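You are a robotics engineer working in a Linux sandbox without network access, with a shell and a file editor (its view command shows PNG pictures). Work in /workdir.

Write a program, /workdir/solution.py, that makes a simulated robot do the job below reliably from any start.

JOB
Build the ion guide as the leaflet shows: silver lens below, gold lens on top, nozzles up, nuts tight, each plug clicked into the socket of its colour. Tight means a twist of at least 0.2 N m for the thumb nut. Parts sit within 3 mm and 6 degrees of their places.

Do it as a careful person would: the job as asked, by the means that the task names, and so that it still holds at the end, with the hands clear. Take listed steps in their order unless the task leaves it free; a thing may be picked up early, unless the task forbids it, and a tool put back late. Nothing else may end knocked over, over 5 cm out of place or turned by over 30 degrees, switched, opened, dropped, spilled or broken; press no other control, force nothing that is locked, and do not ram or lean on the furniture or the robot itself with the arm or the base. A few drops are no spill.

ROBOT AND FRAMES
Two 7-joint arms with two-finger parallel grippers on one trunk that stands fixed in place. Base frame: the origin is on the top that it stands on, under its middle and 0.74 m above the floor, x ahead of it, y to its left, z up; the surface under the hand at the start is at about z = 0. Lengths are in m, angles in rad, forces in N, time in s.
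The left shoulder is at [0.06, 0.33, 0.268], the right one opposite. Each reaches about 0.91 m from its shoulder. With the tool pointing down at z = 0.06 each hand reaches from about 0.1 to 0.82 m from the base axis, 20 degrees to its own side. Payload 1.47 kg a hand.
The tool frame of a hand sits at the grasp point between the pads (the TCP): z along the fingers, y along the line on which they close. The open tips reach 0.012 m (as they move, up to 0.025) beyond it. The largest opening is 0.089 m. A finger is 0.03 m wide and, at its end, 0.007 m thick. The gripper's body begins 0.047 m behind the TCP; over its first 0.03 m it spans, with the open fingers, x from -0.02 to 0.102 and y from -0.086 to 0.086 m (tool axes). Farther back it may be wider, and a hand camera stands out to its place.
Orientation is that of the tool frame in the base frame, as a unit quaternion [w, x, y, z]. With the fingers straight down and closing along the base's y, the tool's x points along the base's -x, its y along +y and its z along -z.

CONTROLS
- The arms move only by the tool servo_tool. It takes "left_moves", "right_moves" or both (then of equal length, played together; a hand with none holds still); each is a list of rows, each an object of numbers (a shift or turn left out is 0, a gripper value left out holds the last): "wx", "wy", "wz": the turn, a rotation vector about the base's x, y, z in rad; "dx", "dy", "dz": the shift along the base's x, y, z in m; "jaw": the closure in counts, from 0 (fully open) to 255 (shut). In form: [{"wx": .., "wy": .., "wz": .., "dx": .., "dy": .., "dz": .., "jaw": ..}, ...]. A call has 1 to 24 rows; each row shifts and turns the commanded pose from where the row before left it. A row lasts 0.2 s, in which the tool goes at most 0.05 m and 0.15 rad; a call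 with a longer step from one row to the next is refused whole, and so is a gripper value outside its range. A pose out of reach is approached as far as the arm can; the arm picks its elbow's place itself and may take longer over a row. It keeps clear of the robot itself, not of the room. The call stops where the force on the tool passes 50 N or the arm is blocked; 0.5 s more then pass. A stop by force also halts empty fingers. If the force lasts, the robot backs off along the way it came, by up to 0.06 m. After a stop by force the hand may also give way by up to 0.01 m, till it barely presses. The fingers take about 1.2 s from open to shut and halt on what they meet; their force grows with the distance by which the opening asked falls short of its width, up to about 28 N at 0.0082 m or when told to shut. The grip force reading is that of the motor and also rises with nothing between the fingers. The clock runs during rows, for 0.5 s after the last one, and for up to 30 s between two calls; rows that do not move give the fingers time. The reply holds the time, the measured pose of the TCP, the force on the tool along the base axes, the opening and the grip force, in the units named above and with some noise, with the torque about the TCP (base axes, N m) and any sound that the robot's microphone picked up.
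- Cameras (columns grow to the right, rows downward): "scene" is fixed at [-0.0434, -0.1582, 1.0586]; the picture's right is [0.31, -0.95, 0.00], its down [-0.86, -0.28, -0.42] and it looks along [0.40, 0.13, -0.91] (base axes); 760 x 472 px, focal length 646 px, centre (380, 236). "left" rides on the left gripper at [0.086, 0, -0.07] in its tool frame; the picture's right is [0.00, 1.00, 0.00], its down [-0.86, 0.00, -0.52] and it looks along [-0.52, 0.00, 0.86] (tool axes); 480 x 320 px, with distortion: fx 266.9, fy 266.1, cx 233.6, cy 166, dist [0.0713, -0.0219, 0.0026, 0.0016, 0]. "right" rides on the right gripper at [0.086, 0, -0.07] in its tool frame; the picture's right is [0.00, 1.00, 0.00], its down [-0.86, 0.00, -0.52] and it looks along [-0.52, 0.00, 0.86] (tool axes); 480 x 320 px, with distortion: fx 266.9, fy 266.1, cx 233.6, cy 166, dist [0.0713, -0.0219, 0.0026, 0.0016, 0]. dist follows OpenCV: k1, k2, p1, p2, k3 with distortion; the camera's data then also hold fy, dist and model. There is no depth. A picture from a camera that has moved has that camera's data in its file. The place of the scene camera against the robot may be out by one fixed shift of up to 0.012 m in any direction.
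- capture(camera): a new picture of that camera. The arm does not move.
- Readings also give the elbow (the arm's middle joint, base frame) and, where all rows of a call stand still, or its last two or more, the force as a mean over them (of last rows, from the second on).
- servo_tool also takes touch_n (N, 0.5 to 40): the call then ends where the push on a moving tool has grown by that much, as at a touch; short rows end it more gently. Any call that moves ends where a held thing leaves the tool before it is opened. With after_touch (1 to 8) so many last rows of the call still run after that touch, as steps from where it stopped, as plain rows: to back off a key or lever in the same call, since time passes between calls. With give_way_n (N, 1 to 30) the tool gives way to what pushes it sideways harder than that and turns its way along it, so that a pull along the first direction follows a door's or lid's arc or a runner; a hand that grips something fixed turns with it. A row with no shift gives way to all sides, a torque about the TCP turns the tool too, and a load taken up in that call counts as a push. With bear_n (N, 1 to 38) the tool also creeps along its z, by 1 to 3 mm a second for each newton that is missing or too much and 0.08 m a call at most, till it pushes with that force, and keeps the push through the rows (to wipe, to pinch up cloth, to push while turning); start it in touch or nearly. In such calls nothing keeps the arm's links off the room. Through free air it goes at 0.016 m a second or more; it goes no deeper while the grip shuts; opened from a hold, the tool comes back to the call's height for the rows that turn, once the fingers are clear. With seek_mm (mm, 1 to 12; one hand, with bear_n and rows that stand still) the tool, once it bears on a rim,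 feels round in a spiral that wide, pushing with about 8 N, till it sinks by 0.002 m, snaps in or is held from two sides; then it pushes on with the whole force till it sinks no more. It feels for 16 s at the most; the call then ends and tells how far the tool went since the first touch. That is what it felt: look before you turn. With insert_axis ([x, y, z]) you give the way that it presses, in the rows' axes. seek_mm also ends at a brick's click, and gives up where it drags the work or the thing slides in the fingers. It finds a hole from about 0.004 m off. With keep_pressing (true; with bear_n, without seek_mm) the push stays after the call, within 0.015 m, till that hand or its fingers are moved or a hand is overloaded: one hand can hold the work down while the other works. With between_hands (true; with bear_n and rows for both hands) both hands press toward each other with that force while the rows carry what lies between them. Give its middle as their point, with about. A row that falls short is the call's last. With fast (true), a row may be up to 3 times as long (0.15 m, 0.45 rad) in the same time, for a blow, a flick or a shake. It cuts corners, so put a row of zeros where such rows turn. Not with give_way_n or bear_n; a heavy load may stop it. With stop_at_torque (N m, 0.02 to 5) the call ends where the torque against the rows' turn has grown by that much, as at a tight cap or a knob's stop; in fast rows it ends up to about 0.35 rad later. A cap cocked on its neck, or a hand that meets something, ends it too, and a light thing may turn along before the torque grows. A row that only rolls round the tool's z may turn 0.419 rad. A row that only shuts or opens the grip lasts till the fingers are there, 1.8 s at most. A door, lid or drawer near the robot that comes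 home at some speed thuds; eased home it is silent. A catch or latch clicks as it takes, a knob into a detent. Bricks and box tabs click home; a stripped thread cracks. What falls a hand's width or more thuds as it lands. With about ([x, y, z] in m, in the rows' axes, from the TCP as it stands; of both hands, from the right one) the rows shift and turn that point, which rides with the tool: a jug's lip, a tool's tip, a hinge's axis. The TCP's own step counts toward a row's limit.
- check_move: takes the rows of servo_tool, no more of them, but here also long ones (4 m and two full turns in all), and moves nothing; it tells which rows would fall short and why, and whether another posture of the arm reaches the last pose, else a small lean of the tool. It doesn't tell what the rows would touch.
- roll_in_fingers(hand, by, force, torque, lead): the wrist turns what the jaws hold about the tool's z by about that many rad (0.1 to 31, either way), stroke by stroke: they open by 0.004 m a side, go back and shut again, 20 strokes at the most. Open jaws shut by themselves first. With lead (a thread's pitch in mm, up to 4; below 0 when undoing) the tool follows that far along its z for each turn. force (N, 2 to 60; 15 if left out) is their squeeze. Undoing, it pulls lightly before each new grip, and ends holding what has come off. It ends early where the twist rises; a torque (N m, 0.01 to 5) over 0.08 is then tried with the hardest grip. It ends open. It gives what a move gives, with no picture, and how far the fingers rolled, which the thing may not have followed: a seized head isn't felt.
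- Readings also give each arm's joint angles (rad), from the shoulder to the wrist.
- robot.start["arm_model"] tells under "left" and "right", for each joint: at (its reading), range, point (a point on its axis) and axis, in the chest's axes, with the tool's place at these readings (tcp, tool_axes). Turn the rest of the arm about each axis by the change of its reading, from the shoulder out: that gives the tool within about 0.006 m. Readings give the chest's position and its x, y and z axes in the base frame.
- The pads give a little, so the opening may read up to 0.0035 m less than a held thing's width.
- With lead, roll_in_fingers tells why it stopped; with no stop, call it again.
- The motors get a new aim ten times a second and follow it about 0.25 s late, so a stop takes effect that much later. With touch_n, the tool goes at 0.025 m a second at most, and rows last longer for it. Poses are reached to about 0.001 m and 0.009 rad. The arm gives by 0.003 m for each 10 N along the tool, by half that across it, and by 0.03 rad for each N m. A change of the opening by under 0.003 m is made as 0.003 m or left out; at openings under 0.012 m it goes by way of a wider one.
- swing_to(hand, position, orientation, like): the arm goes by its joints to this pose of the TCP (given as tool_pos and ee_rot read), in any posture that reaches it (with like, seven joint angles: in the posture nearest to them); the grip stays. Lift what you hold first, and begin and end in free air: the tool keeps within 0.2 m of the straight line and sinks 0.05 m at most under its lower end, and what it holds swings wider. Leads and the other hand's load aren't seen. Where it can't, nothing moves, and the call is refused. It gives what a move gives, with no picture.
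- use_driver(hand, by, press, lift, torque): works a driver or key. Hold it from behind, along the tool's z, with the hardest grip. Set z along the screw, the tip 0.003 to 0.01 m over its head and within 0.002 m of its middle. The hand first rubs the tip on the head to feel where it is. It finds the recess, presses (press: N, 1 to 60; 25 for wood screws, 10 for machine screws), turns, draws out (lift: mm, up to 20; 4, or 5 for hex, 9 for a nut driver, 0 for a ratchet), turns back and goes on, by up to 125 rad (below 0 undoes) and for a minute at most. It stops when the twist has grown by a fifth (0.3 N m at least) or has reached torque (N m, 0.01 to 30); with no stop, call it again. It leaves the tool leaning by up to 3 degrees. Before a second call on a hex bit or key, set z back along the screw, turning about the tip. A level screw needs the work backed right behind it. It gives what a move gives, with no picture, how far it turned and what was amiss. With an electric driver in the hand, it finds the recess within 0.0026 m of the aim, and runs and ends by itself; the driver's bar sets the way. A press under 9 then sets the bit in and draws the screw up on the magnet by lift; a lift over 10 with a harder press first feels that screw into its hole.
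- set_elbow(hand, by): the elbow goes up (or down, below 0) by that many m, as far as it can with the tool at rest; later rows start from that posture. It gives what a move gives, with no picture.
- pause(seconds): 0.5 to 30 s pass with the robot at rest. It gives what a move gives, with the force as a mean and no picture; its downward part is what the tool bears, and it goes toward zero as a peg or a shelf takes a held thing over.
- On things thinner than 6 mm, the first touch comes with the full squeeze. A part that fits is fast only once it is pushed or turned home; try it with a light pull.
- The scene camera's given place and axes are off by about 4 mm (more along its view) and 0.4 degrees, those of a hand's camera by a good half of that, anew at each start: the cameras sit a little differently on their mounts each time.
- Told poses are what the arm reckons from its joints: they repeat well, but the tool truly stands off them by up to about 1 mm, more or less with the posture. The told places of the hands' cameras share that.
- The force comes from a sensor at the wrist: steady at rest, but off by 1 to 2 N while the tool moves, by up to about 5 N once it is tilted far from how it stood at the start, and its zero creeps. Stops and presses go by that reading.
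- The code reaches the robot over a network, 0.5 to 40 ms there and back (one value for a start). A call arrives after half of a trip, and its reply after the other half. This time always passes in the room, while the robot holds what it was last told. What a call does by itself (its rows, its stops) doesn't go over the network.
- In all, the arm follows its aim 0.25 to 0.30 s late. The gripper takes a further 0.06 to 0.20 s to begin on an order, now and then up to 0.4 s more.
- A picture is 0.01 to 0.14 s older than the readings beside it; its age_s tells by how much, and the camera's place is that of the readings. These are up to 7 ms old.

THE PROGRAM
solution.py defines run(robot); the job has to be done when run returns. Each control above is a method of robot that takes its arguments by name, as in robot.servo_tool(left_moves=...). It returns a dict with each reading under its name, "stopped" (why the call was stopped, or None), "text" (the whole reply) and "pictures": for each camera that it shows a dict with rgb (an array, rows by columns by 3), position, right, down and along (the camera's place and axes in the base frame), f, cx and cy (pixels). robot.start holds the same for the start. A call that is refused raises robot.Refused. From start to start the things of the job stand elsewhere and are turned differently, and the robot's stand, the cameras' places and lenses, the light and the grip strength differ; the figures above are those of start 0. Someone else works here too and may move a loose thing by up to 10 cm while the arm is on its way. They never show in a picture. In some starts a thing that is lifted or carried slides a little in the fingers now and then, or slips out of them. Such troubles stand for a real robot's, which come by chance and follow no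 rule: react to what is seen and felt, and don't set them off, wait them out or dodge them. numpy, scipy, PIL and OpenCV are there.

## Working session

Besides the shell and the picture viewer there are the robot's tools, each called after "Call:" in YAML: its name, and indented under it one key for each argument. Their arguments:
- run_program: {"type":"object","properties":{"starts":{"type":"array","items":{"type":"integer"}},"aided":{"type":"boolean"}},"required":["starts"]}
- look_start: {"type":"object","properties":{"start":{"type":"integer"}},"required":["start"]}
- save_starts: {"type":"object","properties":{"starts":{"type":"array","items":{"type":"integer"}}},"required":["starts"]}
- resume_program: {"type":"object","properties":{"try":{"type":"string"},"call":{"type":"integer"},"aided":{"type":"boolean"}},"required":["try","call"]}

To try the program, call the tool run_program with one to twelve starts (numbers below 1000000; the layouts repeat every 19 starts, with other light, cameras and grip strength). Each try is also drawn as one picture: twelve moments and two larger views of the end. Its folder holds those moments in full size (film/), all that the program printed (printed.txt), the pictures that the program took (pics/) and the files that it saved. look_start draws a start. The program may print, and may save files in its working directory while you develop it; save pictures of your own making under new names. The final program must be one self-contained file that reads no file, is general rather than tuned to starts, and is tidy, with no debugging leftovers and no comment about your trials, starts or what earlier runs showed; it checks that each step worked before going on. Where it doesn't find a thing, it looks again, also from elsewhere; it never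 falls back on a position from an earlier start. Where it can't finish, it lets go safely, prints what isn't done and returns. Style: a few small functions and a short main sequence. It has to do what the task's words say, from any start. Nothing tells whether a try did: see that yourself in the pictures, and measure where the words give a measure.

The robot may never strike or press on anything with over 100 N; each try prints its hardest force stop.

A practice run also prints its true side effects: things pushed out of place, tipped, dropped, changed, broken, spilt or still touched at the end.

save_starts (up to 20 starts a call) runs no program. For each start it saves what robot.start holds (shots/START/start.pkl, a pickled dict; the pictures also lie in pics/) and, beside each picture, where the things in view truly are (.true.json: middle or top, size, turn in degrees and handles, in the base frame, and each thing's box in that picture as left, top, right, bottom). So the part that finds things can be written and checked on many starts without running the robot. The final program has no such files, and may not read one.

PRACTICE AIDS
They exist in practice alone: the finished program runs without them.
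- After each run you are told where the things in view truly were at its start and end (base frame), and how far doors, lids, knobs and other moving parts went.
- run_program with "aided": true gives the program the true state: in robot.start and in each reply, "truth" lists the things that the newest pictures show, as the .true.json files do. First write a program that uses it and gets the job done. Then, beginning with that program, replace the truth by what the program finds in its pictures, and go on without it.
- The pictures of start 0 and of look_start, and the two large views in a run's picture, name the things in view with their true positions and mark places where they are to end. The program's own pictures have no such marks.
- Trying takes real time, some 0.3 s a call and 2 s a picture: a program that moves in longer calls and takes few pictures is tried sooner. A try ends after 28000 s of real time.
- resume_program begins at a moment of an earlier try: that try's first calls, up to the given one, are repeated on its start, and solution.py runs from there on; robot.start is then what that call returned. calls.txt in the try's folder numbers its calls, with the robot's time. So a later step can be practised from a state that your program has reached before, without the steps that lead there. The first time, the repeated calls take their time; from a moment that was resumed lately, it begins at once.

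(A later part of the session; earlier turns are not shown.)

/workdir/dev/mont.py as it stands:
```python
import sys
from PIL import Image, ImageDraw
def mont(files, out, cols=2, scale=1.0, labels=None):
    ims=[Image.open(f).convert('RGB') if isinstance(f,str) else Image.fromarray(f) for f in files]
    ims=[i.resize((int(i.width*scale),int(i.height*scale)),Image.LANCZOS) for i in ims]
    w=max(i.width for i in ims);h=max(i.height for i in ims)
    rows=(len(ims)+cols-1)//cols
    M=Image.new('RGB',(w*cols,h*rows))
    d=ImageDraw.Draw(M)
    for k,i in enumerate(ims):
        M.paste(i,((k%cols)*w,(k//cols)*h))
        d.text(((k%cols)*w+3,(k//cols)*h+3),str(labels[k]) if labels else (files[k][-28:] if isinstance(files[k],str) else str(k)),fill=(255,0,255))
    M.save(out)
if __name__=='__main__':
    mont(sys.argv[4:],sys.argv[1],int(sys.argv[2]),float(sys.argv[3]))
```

View /workdir/dev/m1.png

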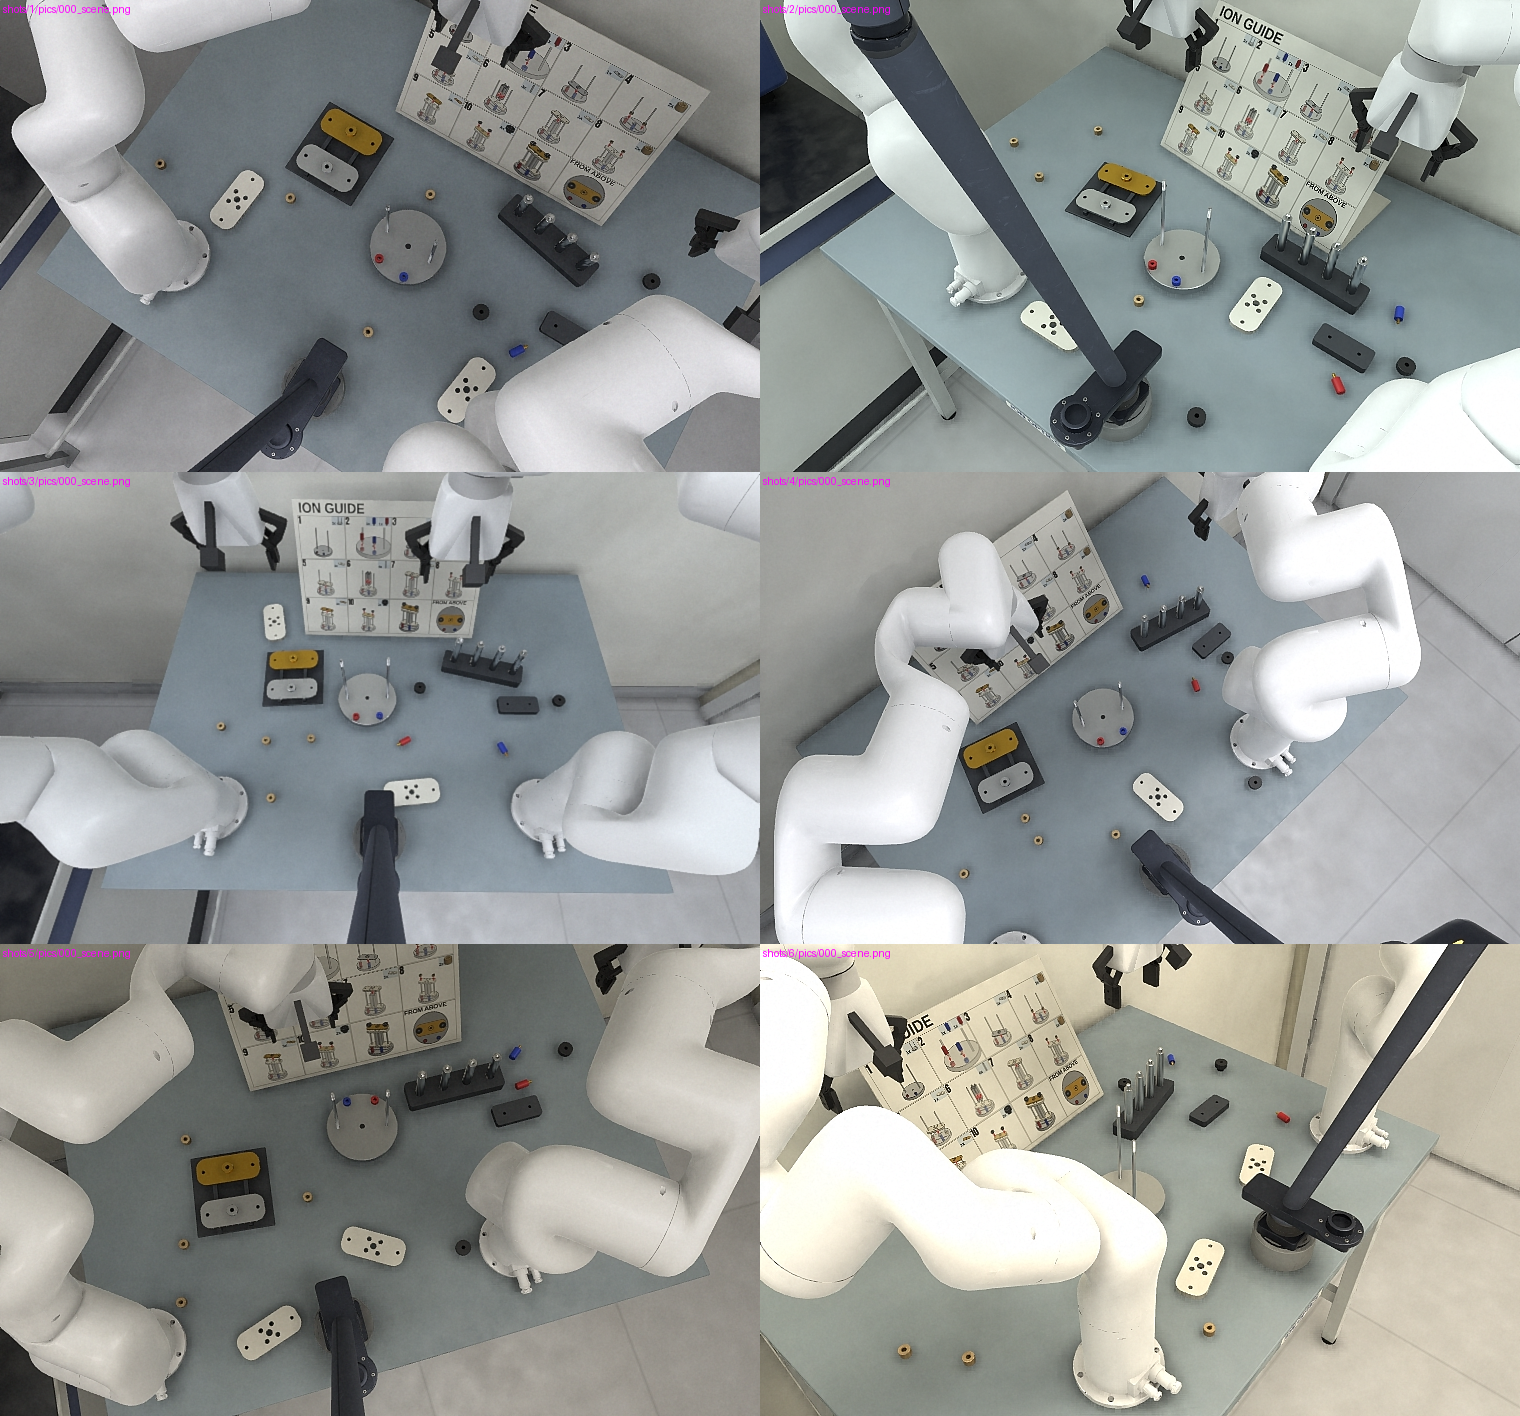

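View /workdir/dev/m2.png

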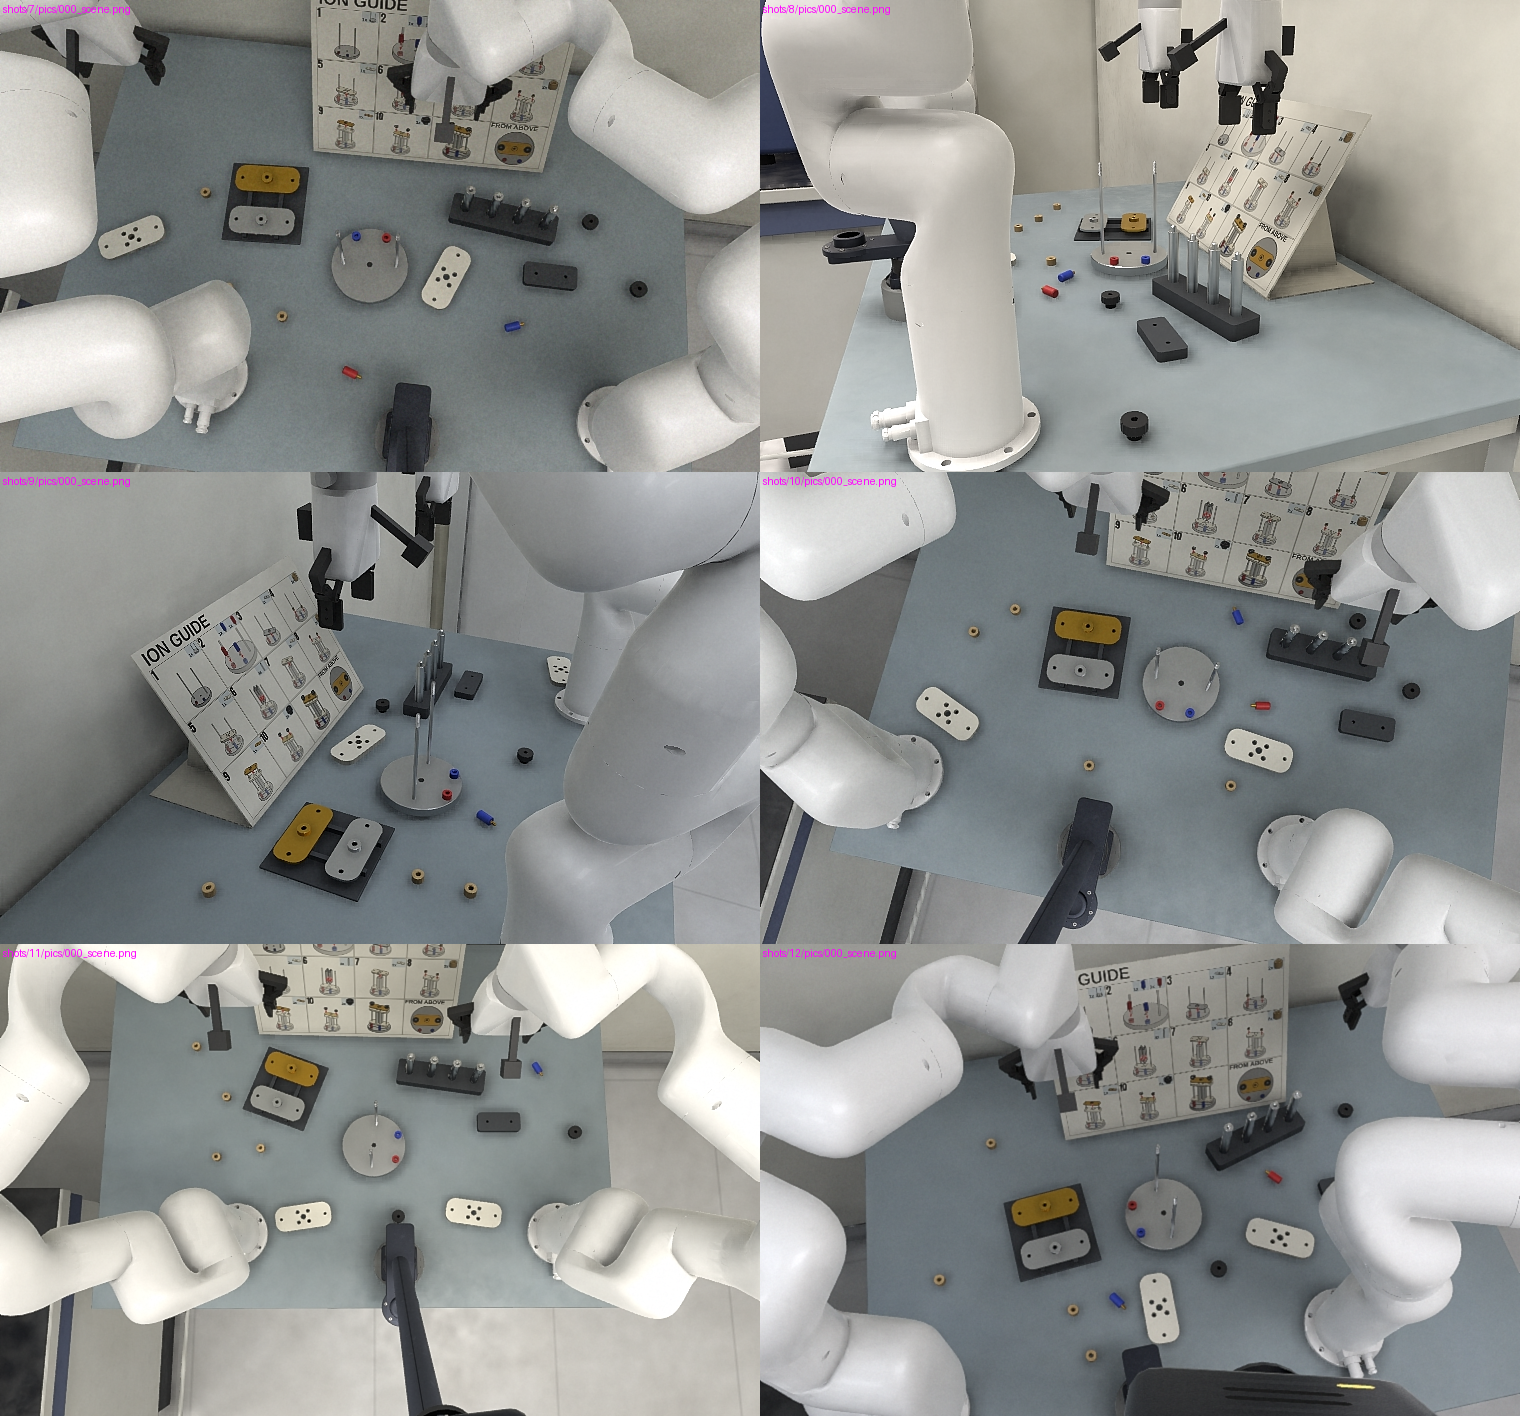

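View /workdir/dev/m3.png

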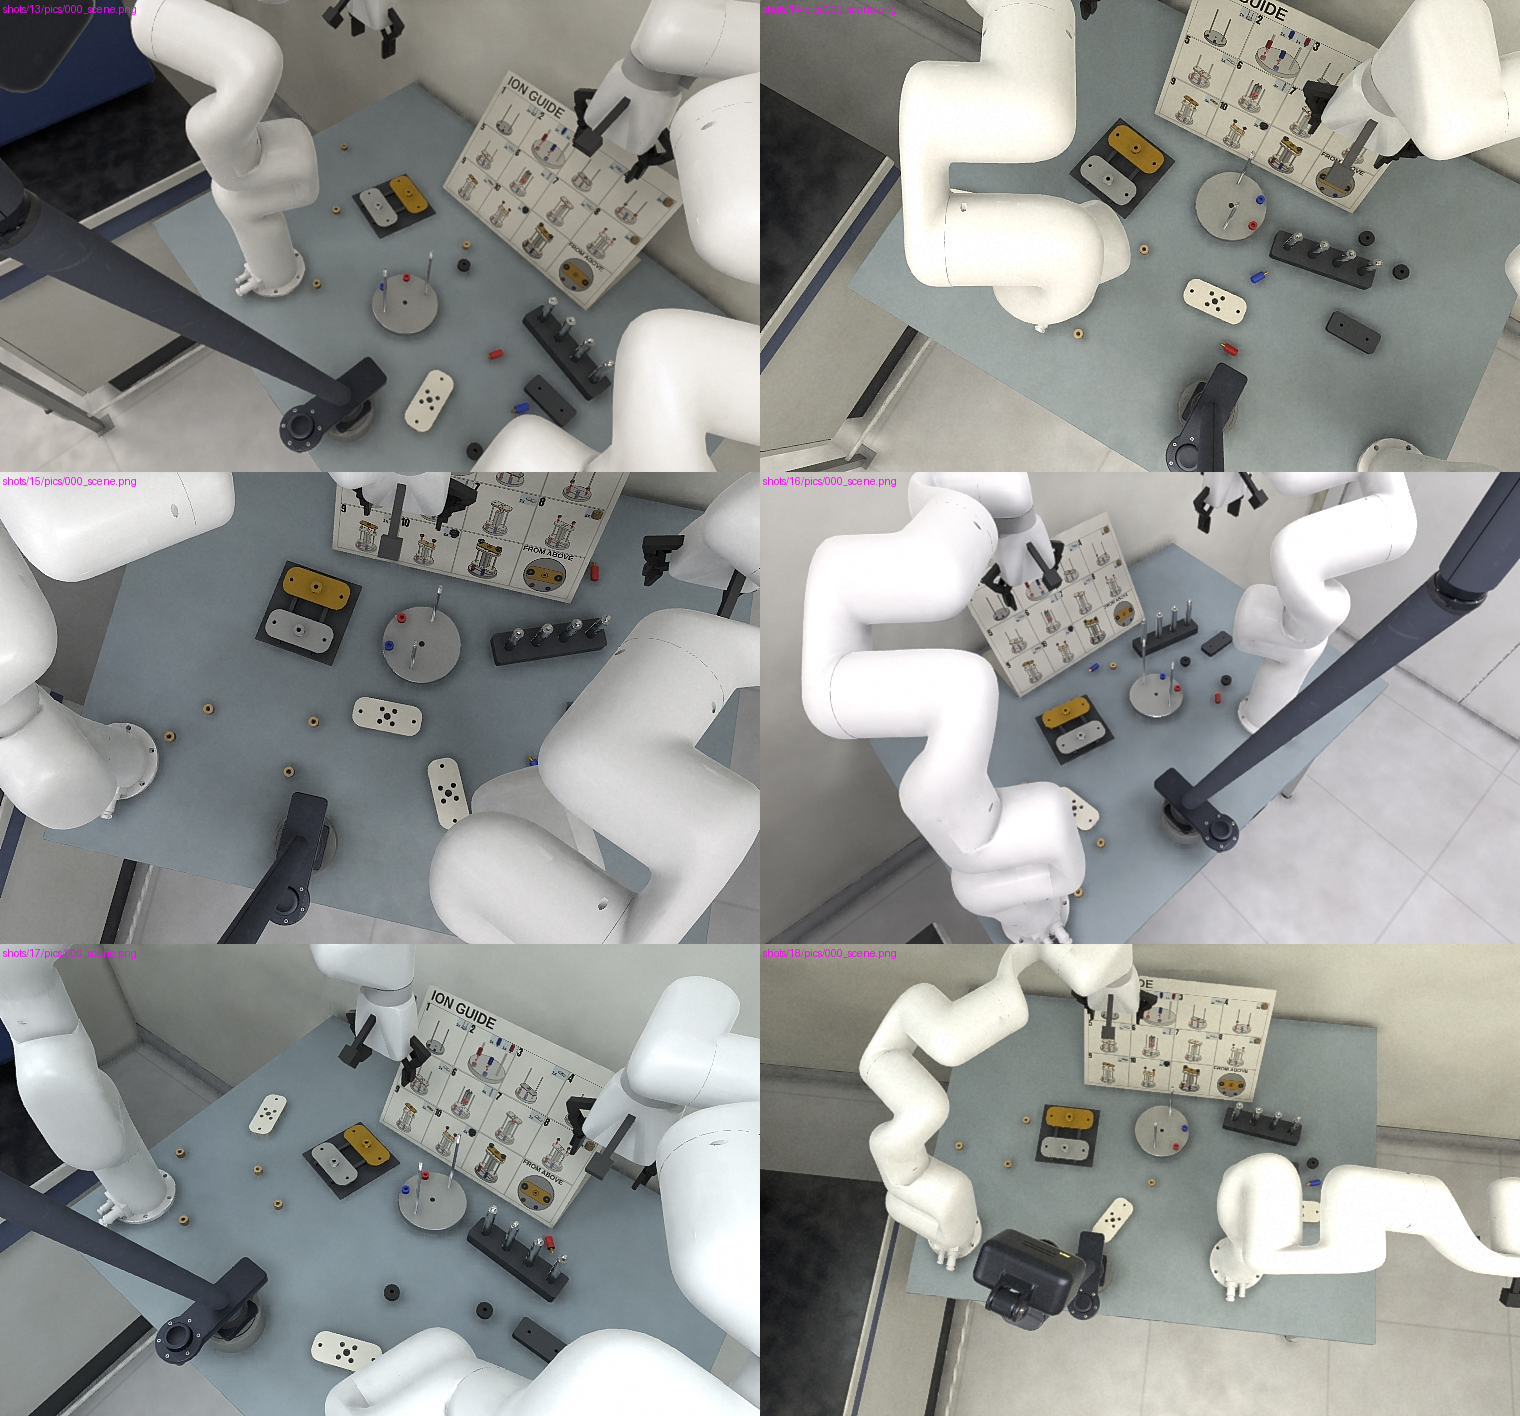

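```bash
cd /workdir; cat > dev/base0.py <<'E'
import numpy as np, time, pickle
from scipy.spatial.transform import Rotation as Rot
DOWN=np.array([[-1.,0,0],[0,1,0],[0,0,-1]])
def q2R(q): return Rot.from_quat([q[1],q[2],q[3],q[0]]).as_matrix()
def R2q(R):
    x,y,z,w=Rot.from_matrix(R).as_quat(); return [float(w),float(x),float(y),float(z)]
def rz(a): return Rot.from_rotvec([0,0,a]).as_matrix()
def ry(a): return Rot.from_rotvec([0,a,0]).as_matrix()
def rx(a): return Rot.from_rotvec([a,0,0]).as_matrix()
class R_:
    def __init__(s,robot):
        s.r=robot; s.st=dict(robot.start)
    def upd(s,rep):
        s.st.update(rep); return rep
    def pose(s,h): return np.array(s.st[h+'_tool_pos']),q2R(s.st[h+'_ee_rot'])
    def move(s,h,p,R=None,jaw=None,step=0.045,**kw):
        p0,R0=s.pose(h)
        if R is None: R=R0
        d=np.array(p)-p0; w=Rot.from_matrix(R@R0.T).as_rotvec()
        n=max(1,int(np.ceil(np.linalg.norm(d)/step)),int(np.ceil(np.linalg.norm(w)/0.14)))
        row=dict(dx=d[0]/n,dy=d[1]/n,dz=d[2]/n,wx=w[0]/n,wy=w[1]/n,wz=w[2]/n)
        row={k:float(v) for k,v in row.items()}
        if jaw is not None: row['jaw']=jaw
        while n>0:
            k=min(n,24); n-=k
            rep=s.upd(s.r.servo_tool(**{h+'_moves':[row]*k},**kw))
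            if rep['stopped']: print('STOP',rep['stopped']); break
        return rep
    def cap(s,c):
        rep=s.upd(s.r.capture(camera=c)); return rep['pictures'][c]
CAMP=np.array([0.086,0,-0.07]); CAMA=np.array([-0.52,0,0.86])/np.hypot(.52,.86)
def look_pose(target,R,dist):
    return np.array(target)-R@(CAMP+CAMA*dist)
E
cat dev/base0.py > solution.py; cat >> solution.py <<'E'
def run(robot):
    b=R_(robot)
    print([a for a in dir(robot) if not a.startswith('_')])
    print(robot.start.keys())
    print(robot.start.get('truth'))
    t=time.time()
    rep=b.move('right',[0.35,-0.4,0.35],DOWN)
    print(rep.keys(), rep['pictures'].keys()); print(rep['text']); print(time.time()-t)
    R=ry(-0.5)@DOWN
    for z,x in ((0.20,0.62),(0.14,0.585),(0.07,0.545)):
        for y in (0.17,0.07,-0.03,-0.13):
            p=look_pose([x,y,z],R,0.2)
            b.move('left',p+[0,0,0.0],R)
            t=time.time()
            rep=b.upd(robot.capture(camera='left'))
            print(time.time()-t,p,b.pose('left')[0])
        b.move('left',p+[-0.03,0,0.0],R)
        break
    print(rep['text'])
    print(rep.get('truth'))
    print(robot.check_move(left_moves=[dict(dx=0.6),dict(dx=-0.9,dz=-0.1),dict(wz=3.0)]))
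E
```

```text
(no output)
```

Call:
run_program:
  starts: [7]
  aided: true

```text
start 7: the program ran to its end; ended at 9 s after 11 calls; force stops 0; side effects: none; picture: runs/002_start7/film.png
truly, at the start (base frame, m): guide flange middle [0.274, 0.094, 0.089], turned 94.0 degrees; entrance lens middle [0.331, 0.292, 0.021], turned -87.0 degrees; exit lens middle [0.411, 0.296, 0.021], turned -87.0 degrees; rod yoke middle [0.276, 0.515, 0.005], turned -59.0 degrees; rod yoke middle [0.271, -0.039, 0.005], turned 158.0 degrees; lens spacer middle [0.375, 0.404, 0.006], turned 92.0 degrees; lens spacer middle [0.169, 0.228, 0.006], turned 119.0 degrees; pole rod middle [0.396, -0.059, 0.057], turned -97.0 degrees; pole rod middle [0.39, -0.105, 0.057], turned -97.0 degrees; pole rod middle [0.385, -0.151, 0.057], turned -97.0 degrees; pole rod middle [0.379, -0.196, 0.057], turned -97.0 degrees; thumb nut middle [0.4, -0.28, 0.01], turned 40.0 degrees; thumb nut middle [0.288, -0.363, 0.01], turned -151.0 degrees; red shorting plug middle [0.09, 0.098, 0.007], turned -109.0 degrees; blue shorting plug middle [0.201, -0.16, 0.007], turned -68.0 degrees; ion guide leaflet middle [0.582, 0.017, 0.133], turned -89.0 degrees
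truly, at the end (base frame, m): guide flange middle [0.274, 0.094, 0.089], turned 94.0 degrees; entrance lens middle [0.331, 0.292, 0.021], turned -87.0 degrees; exit lens middle [0.411, 0.296, 0.021], turned -87.0 degrees; rod yoke middle [0.276, 0.515, 0.005], turned -59.0 degrees; rod yoke middle [0.271, -0.039, 0.005], turned 158.0 degrees; lens spacer middle [0.375, 0.404, 0.006], turned 92.0 degrees; pole rod middle [0.396, -0.059, 0.057], turned -97.0 degrees; pole rod middle [0.39, -0.105, 0.057], turned -97.0 degrees; pole rod middle [0.385, -0.151, 0.057], turned -97.0 degrees; pole rod middle [0.379, -0.196, 0.057], turned -97.0 degrees; thumb nut middle [0.4, -0.28, 0.01], turned 40.0 degrees; thumb nut middle [0.288, -0.363, 0.01], turned -151.0 degrees; blue shorting plug middle [0.201, -0.16, 0.007], turned -68.0 degrees; ion guide leaflet middle [0.582, 0.017, 0.133], turned -89.0 degrees; rod stand middle [0.388, -0.128, 0.012], turned -97.0 degrees; plug stand middle [0.295, -0.215, 0.007], turned -90.0 degrees
m reaches the last pose)', 'left hand would fall short': 'row 1, 2, 3 (row 1: joint 7 at its end (1 is at the shoulder); short by 0.576 m and 0.0 rad; another posture of the arm reaches the last pose)', 'truth': [{'name': 'guide flange', 'centre': [0.274, 0.094, 0.089], 'size': [0.132, 0.132, 0.178], 'yaw': 94.0, 'tilt': 0, 'foot_top_z': [0.0, 0.178]}, {'name': 'entrance lens', 'centre': [0.331, 0.292, 0.021], 'size': [0.114, 0.05, 0.012], 'yaw': -87.0, 'tilt': 0, 'foot_top_z': [0.015, 0.027]}, {'name': 'exit lens', 'centre': [0.411, 0.296, 0.021], 'size': [0.114, 0.05, 0.012], 'yaw': -87.0, 'tilt': 0, 'foot_top_z': [0.015, 0.027]}, {'name': 'rod yoke', 'centre': [0.276, 0.515, 0.005], 'size': [0.114, 0.05, 0.01], 'yaw': -59.0, 'tilt': 0, 'foot_top_z':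 [0.0, 0.01]}, {'name': 'rod yoke', 'centre': [0.271, -0.039, 0.005], 'size': [0.114, 0.05, 0.01], 'yaw': 158.0, 'tilt': 0, 'foot_top_z': [0.0, 0.01]}, {'name': 'lens spacer', 'centre': [0.375, 0.404, 0.006], 'size': [0.017, 0.017, 0.012], 'yaw': 92.0, 'tilt': 0, 'foot_top_z': [0.0, 0.012]}, {'name': 'lens spacer', 'centre': [0.169, 0.228, 0.006], 'size': [0.017, 0.017, 0.012], 'yaw': 119.0, 'tilt': 0, 'foot_top_z': [0.0, 0.012]}, {'name': 'pole rod', 'centre': [0.396, -0.059, 0.057], 'size': [0.016, 0.016, 0.108], 'yaw': -97.0, 'tilt': 0, 'foot_top_z': [0.003, 0.111]}, {'name': 'pole rod', 'centre': [0.39, -0.105, 0.057], 'size': [0.016, 0.016, 0.108], 'yaw': -97.0, 'tilt': 0, 'foot_top_z': [0.003, 0.111]}, {'name': 'pole rod', 'centre': [0.385, -0.151, 0.057], 'size': [0.016, 0.016, 0.108], 'yaw': -97.0, 'tilt': 0, 'foot_top_z': [0.003, 0.111]}, {'name': 'pole rod', 'centre': [0.379, -0.196, 0.057], 'size': [0.016, 0.016, 0.108], 'yaw': -97.0, 'tilt': 0, 'foot_top_z': [0.003, 0.111]}, {'name': 'thumb nut', 'centre': [0.4, -0.28, 0.01], 'size': [0.027, 0.027, 0.02], 'yaw': 40.0, 'tilt': 0, 'foot_top_z': [0.0, 0.02]}, {'name': 'thumb nut', 'centre': [0.288, -0.363, 0.01], 'size': [0.027, 0.027, 0.02], 'yaw': -151.0, 'tilt': 0, 'foot_top_z': [0.0, 0.02]}, {'name': 'red shorting plug', 'centre': [0.09, 0.098, 0.007], 'size': [0.014, 0.014, 0.033], 'yaw': -109.0, 'tilt': 90, 'foot_top_z': [0.0, 0.014]}, {'name': 'blue shorting plug', 'centre': [0.201, -0.16, 0.007], 'size': [0.014, 0.014, 0.033], 'yaw': -68.0, 'tilt': 90, 'foot_top_z': [0.0, 0.014]}, {'name': 'ion guide leaflet', 'centre': [0.582, 0.017, 0.133], 'size': [0.42, 0.193, 0.265], 'yaw': -89.0, 'tilt': 0, 'foot_top_z': [0.0, 0.265]}], 'pictures': {}}
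```

```bash
cd /workdir; ls -R runs/002_start7; cut -c1-900 runs/002_start7/printed.txt; cat runs/002_start7/calls.txt | cut -c1-300; python3 dev/mont.py dev/m1.png 2 1.5 $(ls runs/002_start7/pics/*left.png | tail -4)
```

```text
runs/002_start7:
calls.txt
film
film.png
pics
printed.txt
solution.py

runs/002_start7/film:
00_0s.png
01_0s.png
02_0s.png
03_5s.png
04_5s.png
05_5s.png
06_5s.png
07_5s.png
08_5s.png
09_9s.png
10_9s.png
11_9s.png

runs/002_start7/pics:
000_left.json
000_left.png
000_right.json
000_right.png
000_scene.json
000_scene.png
004_left.json
004_left.png
006_left.json
006_left.png
008_left.json
008_left.png
010_left.json
010_left.png
['Refused', 'start']
dict_keys(['stopped', 'text', 'clock', 'left_tool_pos', 'left_ee_rot', 'left_contact_force', 'left_ft_torque', 'left_opening', 'left_finger_force', 'left_joint angles', 'left_elbow', 'right_tool_pos', 'right_ee_rot', 'right_contact_force', 'right_ft_torque', 'right_opening', 'right_finger_force', 'right_joint angles', 'right_elbow', 'chest position', 'chest axes', 'truth', 'pictures', 'arm_model'])
[{'name': 'guide flange', 'centre': [0.274, 0.094, 0.089], 'size': [0.132, 0.132, 0.178], 'yaw': 94.0, 'tilt': 0, 'foot_top_z': [0.0, 0.178]}, {'name': 'entrance lens', 'centre': [0.331, 0.292, 0.021], 'size': [0.114, 0.05, 0.012], 'yaw': -87.0, 'tilt': 0, 'foot_top_z': [0.015, 0.027]}, {'name': 'exit lens', 'centre': [0.411, 0.296, 0.021], 'size': [0.114, 0.05, 0.012], 'yaw': -87.0, 'tilt': 0, 'foot_top_z': [0.015, 0.027]}, {'name': 'rod yoke', 'centre': [0.276, 0.515, 0.005], 'size': [0.114, 0.05, 0.01], 'yaw': -59.0, 'tilt': 0, 'foot_top_z': [0.0, 0.01]}, {'name': 'rod yoke', 'centre': [0.271, -0.039, 0.005], 'size': [0.114, 0.05, 0.01], 'yaw': 158.0, 'tilt': 0, 'foot_top_z': [0.0, 0.01]}, {'name': 'lens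 spacer', 'centre': [0.375, 0.404, 0.006], 'size': [0.017, 0.017, 0.012], 'yaw': 92.0, 'tilt': 0, 'foot_top_z': [0.0, 0.012]}, {'name': 'lens spacer', 'centre': [0.169, 0.228, 0.006], 
dict_keys(['stopped', 'text', 'clock', 'left_tool_pos', 'left_ee_rot', 'left_contact_force', 'left_ft_torque', 'left_opening', 'left_finger_force', 'left_joint angles', 'left_elbow', 'right_tool_pos', 'right_ee_rot', 'right_contact_force', 'right_ft_torque', 'right_opening', 'right_finger_force', 'right_joint angles', 'right_elbow', "right joints allow a turn about the tool's z of", 'chest position', 'chest axes', 'truth', 'pictures']) dict_keys([])
clock: 3.4
left_tool_pos: [0.409, 0.44, 0.3396]
left_ee_rot: [0.0, 0.0, 1.0, 0.0]
left_contact_force: [-0.2, 0.0, 0.1]
left_ft_torque: [0.01, -0.03, 0.0]
left_opening: 0.0887
left_finger_force: 0.0
left_joint angles: [-0.578, -0.393, 0.218, 2.098, 0.084, 1.429, 2.754]
left_elbow: [0.012, 0.2851, 0.5581]
right_tool_pos: [0.3504, -0.399, 0.3501]
right_ee_rot: [0.001, -0.001, 1.0, 0.0]
right_contact_force: [0.1, 0.1, 0.0]
right_ft_torque: [-0.02, 0.01, 0.0]
right_opening: 0.0887
right_finger_force: 0.0
right_joint angles: [0.483, -0.716, -0.469, 2.222, -0.302, 1.578, -3.028]
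right_elbow: [-0.068, -0.4239, 0.5199]
right joints allow a turn about the tool's z of: [6.283, -1.222]
chest position: [-0.0, -0.0001, 0.2679]
chest axes: [[1.0, 0.0, 0.0], [0.0, 1.0, 0.0], [0.0, 0.0, 1.0]]
3.6420600414276123
1.3791356086730957 [0.5561643 0.17      0.2803821] [0.5561 0.1695 0.2798]
0.7434539794921875 [0.5561643 0.07      0.2803821] [0.5554 0.0702 0.2808]
0.7485713958740234 [ 0.5561643 -0.03       0.2803821] [ 0.556 -0.017  0.28 ]
0.8590764999389648 [ 0.5561643 -0.13       0.2803821] [ 0.5558 -0.0238  0.2796]
taken
[{'name': 'guide flange', 'centre': [0.274, 0.094, 0.089], 'size': [0.132, 0.132, 0.178], 'yaw': 94.0, 'tilt': 0, 'foot_top_z': [0.0, 0.178]}, {'name': 'entrance lens', 'centre': [0.331, 0.292, 0.021], 'size': [0.114, 0.05, 0.012], 'yaw': -87.0, 'tilt': 0, 'foot_top_z': [0.015, 0.027]}, {'name': 'exit lens', 'centre': [0.411, 0.296, 0.021], 'size': [0.114, 0.05, 0.012], 'yaw': -87.0, 'tilt': 0, 'foot_top_z': [0.015, 0.027]}, {'name': 'rod yoke', 'centre': [0.276, 0.515, 0.005], 'size': [0.114, 0.05, 0.01], 'yaw': -59.0, 'tilt': 0, 'foot_top_z': [0.0, 0.01]}, {'name': 'rod yoke', 'centre': [0.271, -0.039, 0.005], 'size': [0.114, 0.05, 0.01], 'yaw': 158.0, 'tilt': 0, 'foot_top_z': [0.0, 0.01]}, {'name': 'lens spacer', 'centre': [0.375, 0.404, 0.006], 'size': [0.017, 0.017, 0.012], 'yaw': 92.0, 'tilt': 0, 'foot_top_z': [0.0, 0.012]}, {'name': 'lens spacer', 'centre': [0.169, 0.228, 0.006], 
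{'stopped': None, 'text': 'left hand would fall short: row 1, 2, 3 (row 1: joint 7 at its end (1 is at the shoulder); short by 0.576 m and 0.0 rad; another posture of the arm reaches the last pose)', 'left hand would fall short': 'row 1, 2, 3 (row 1: joint 7 at its end (1 is at the shoulder); short by 0.576 m and 0.0 rad; another posture of the arm reaches the last pose)', 'truth': [{'name': 'guide flange', 'centre': [0.274, 0.094, 0.089], 'size': [0.132, 0.132, 0.178], 'yaw': 94.0, 'tilt': 0, 'foot_top_z': [0.0, 0.178]}, {'name': 'entrance lens', 'centre': [0.331, 0.292, 0.021], 'size': [0.114, 0.05, 0.012], 'yaw': -87.0, 'tilt': 0, 'foot_top_z': [0.015, 0.027]}, {'name': 'exit lens', 'centre': [0.411, 0.296, 0.021], 'size': [0.114, 0.05, 0.012], 'yaw': -87.0, 'tilt': 0, 'foot_top_z': [0.015, 0.027]}, {'name': 'rod yoke', 'centre': [0.276, 0.515, 0.005], 'size': [0.114, 0.05, 0.01], 'ya
1 3.4 s servo_tool
2 5.3 s servo_tool
3 5.3 s capture
4 6.5 s servo_tool
5 6.5 s capture
6 7.8 s servo_tool
7 7.9 s capture
8 8.6 s servo_tool
9 8.6 s capture
10 9.4 s servo_tool
11 9.4 s check_move
```

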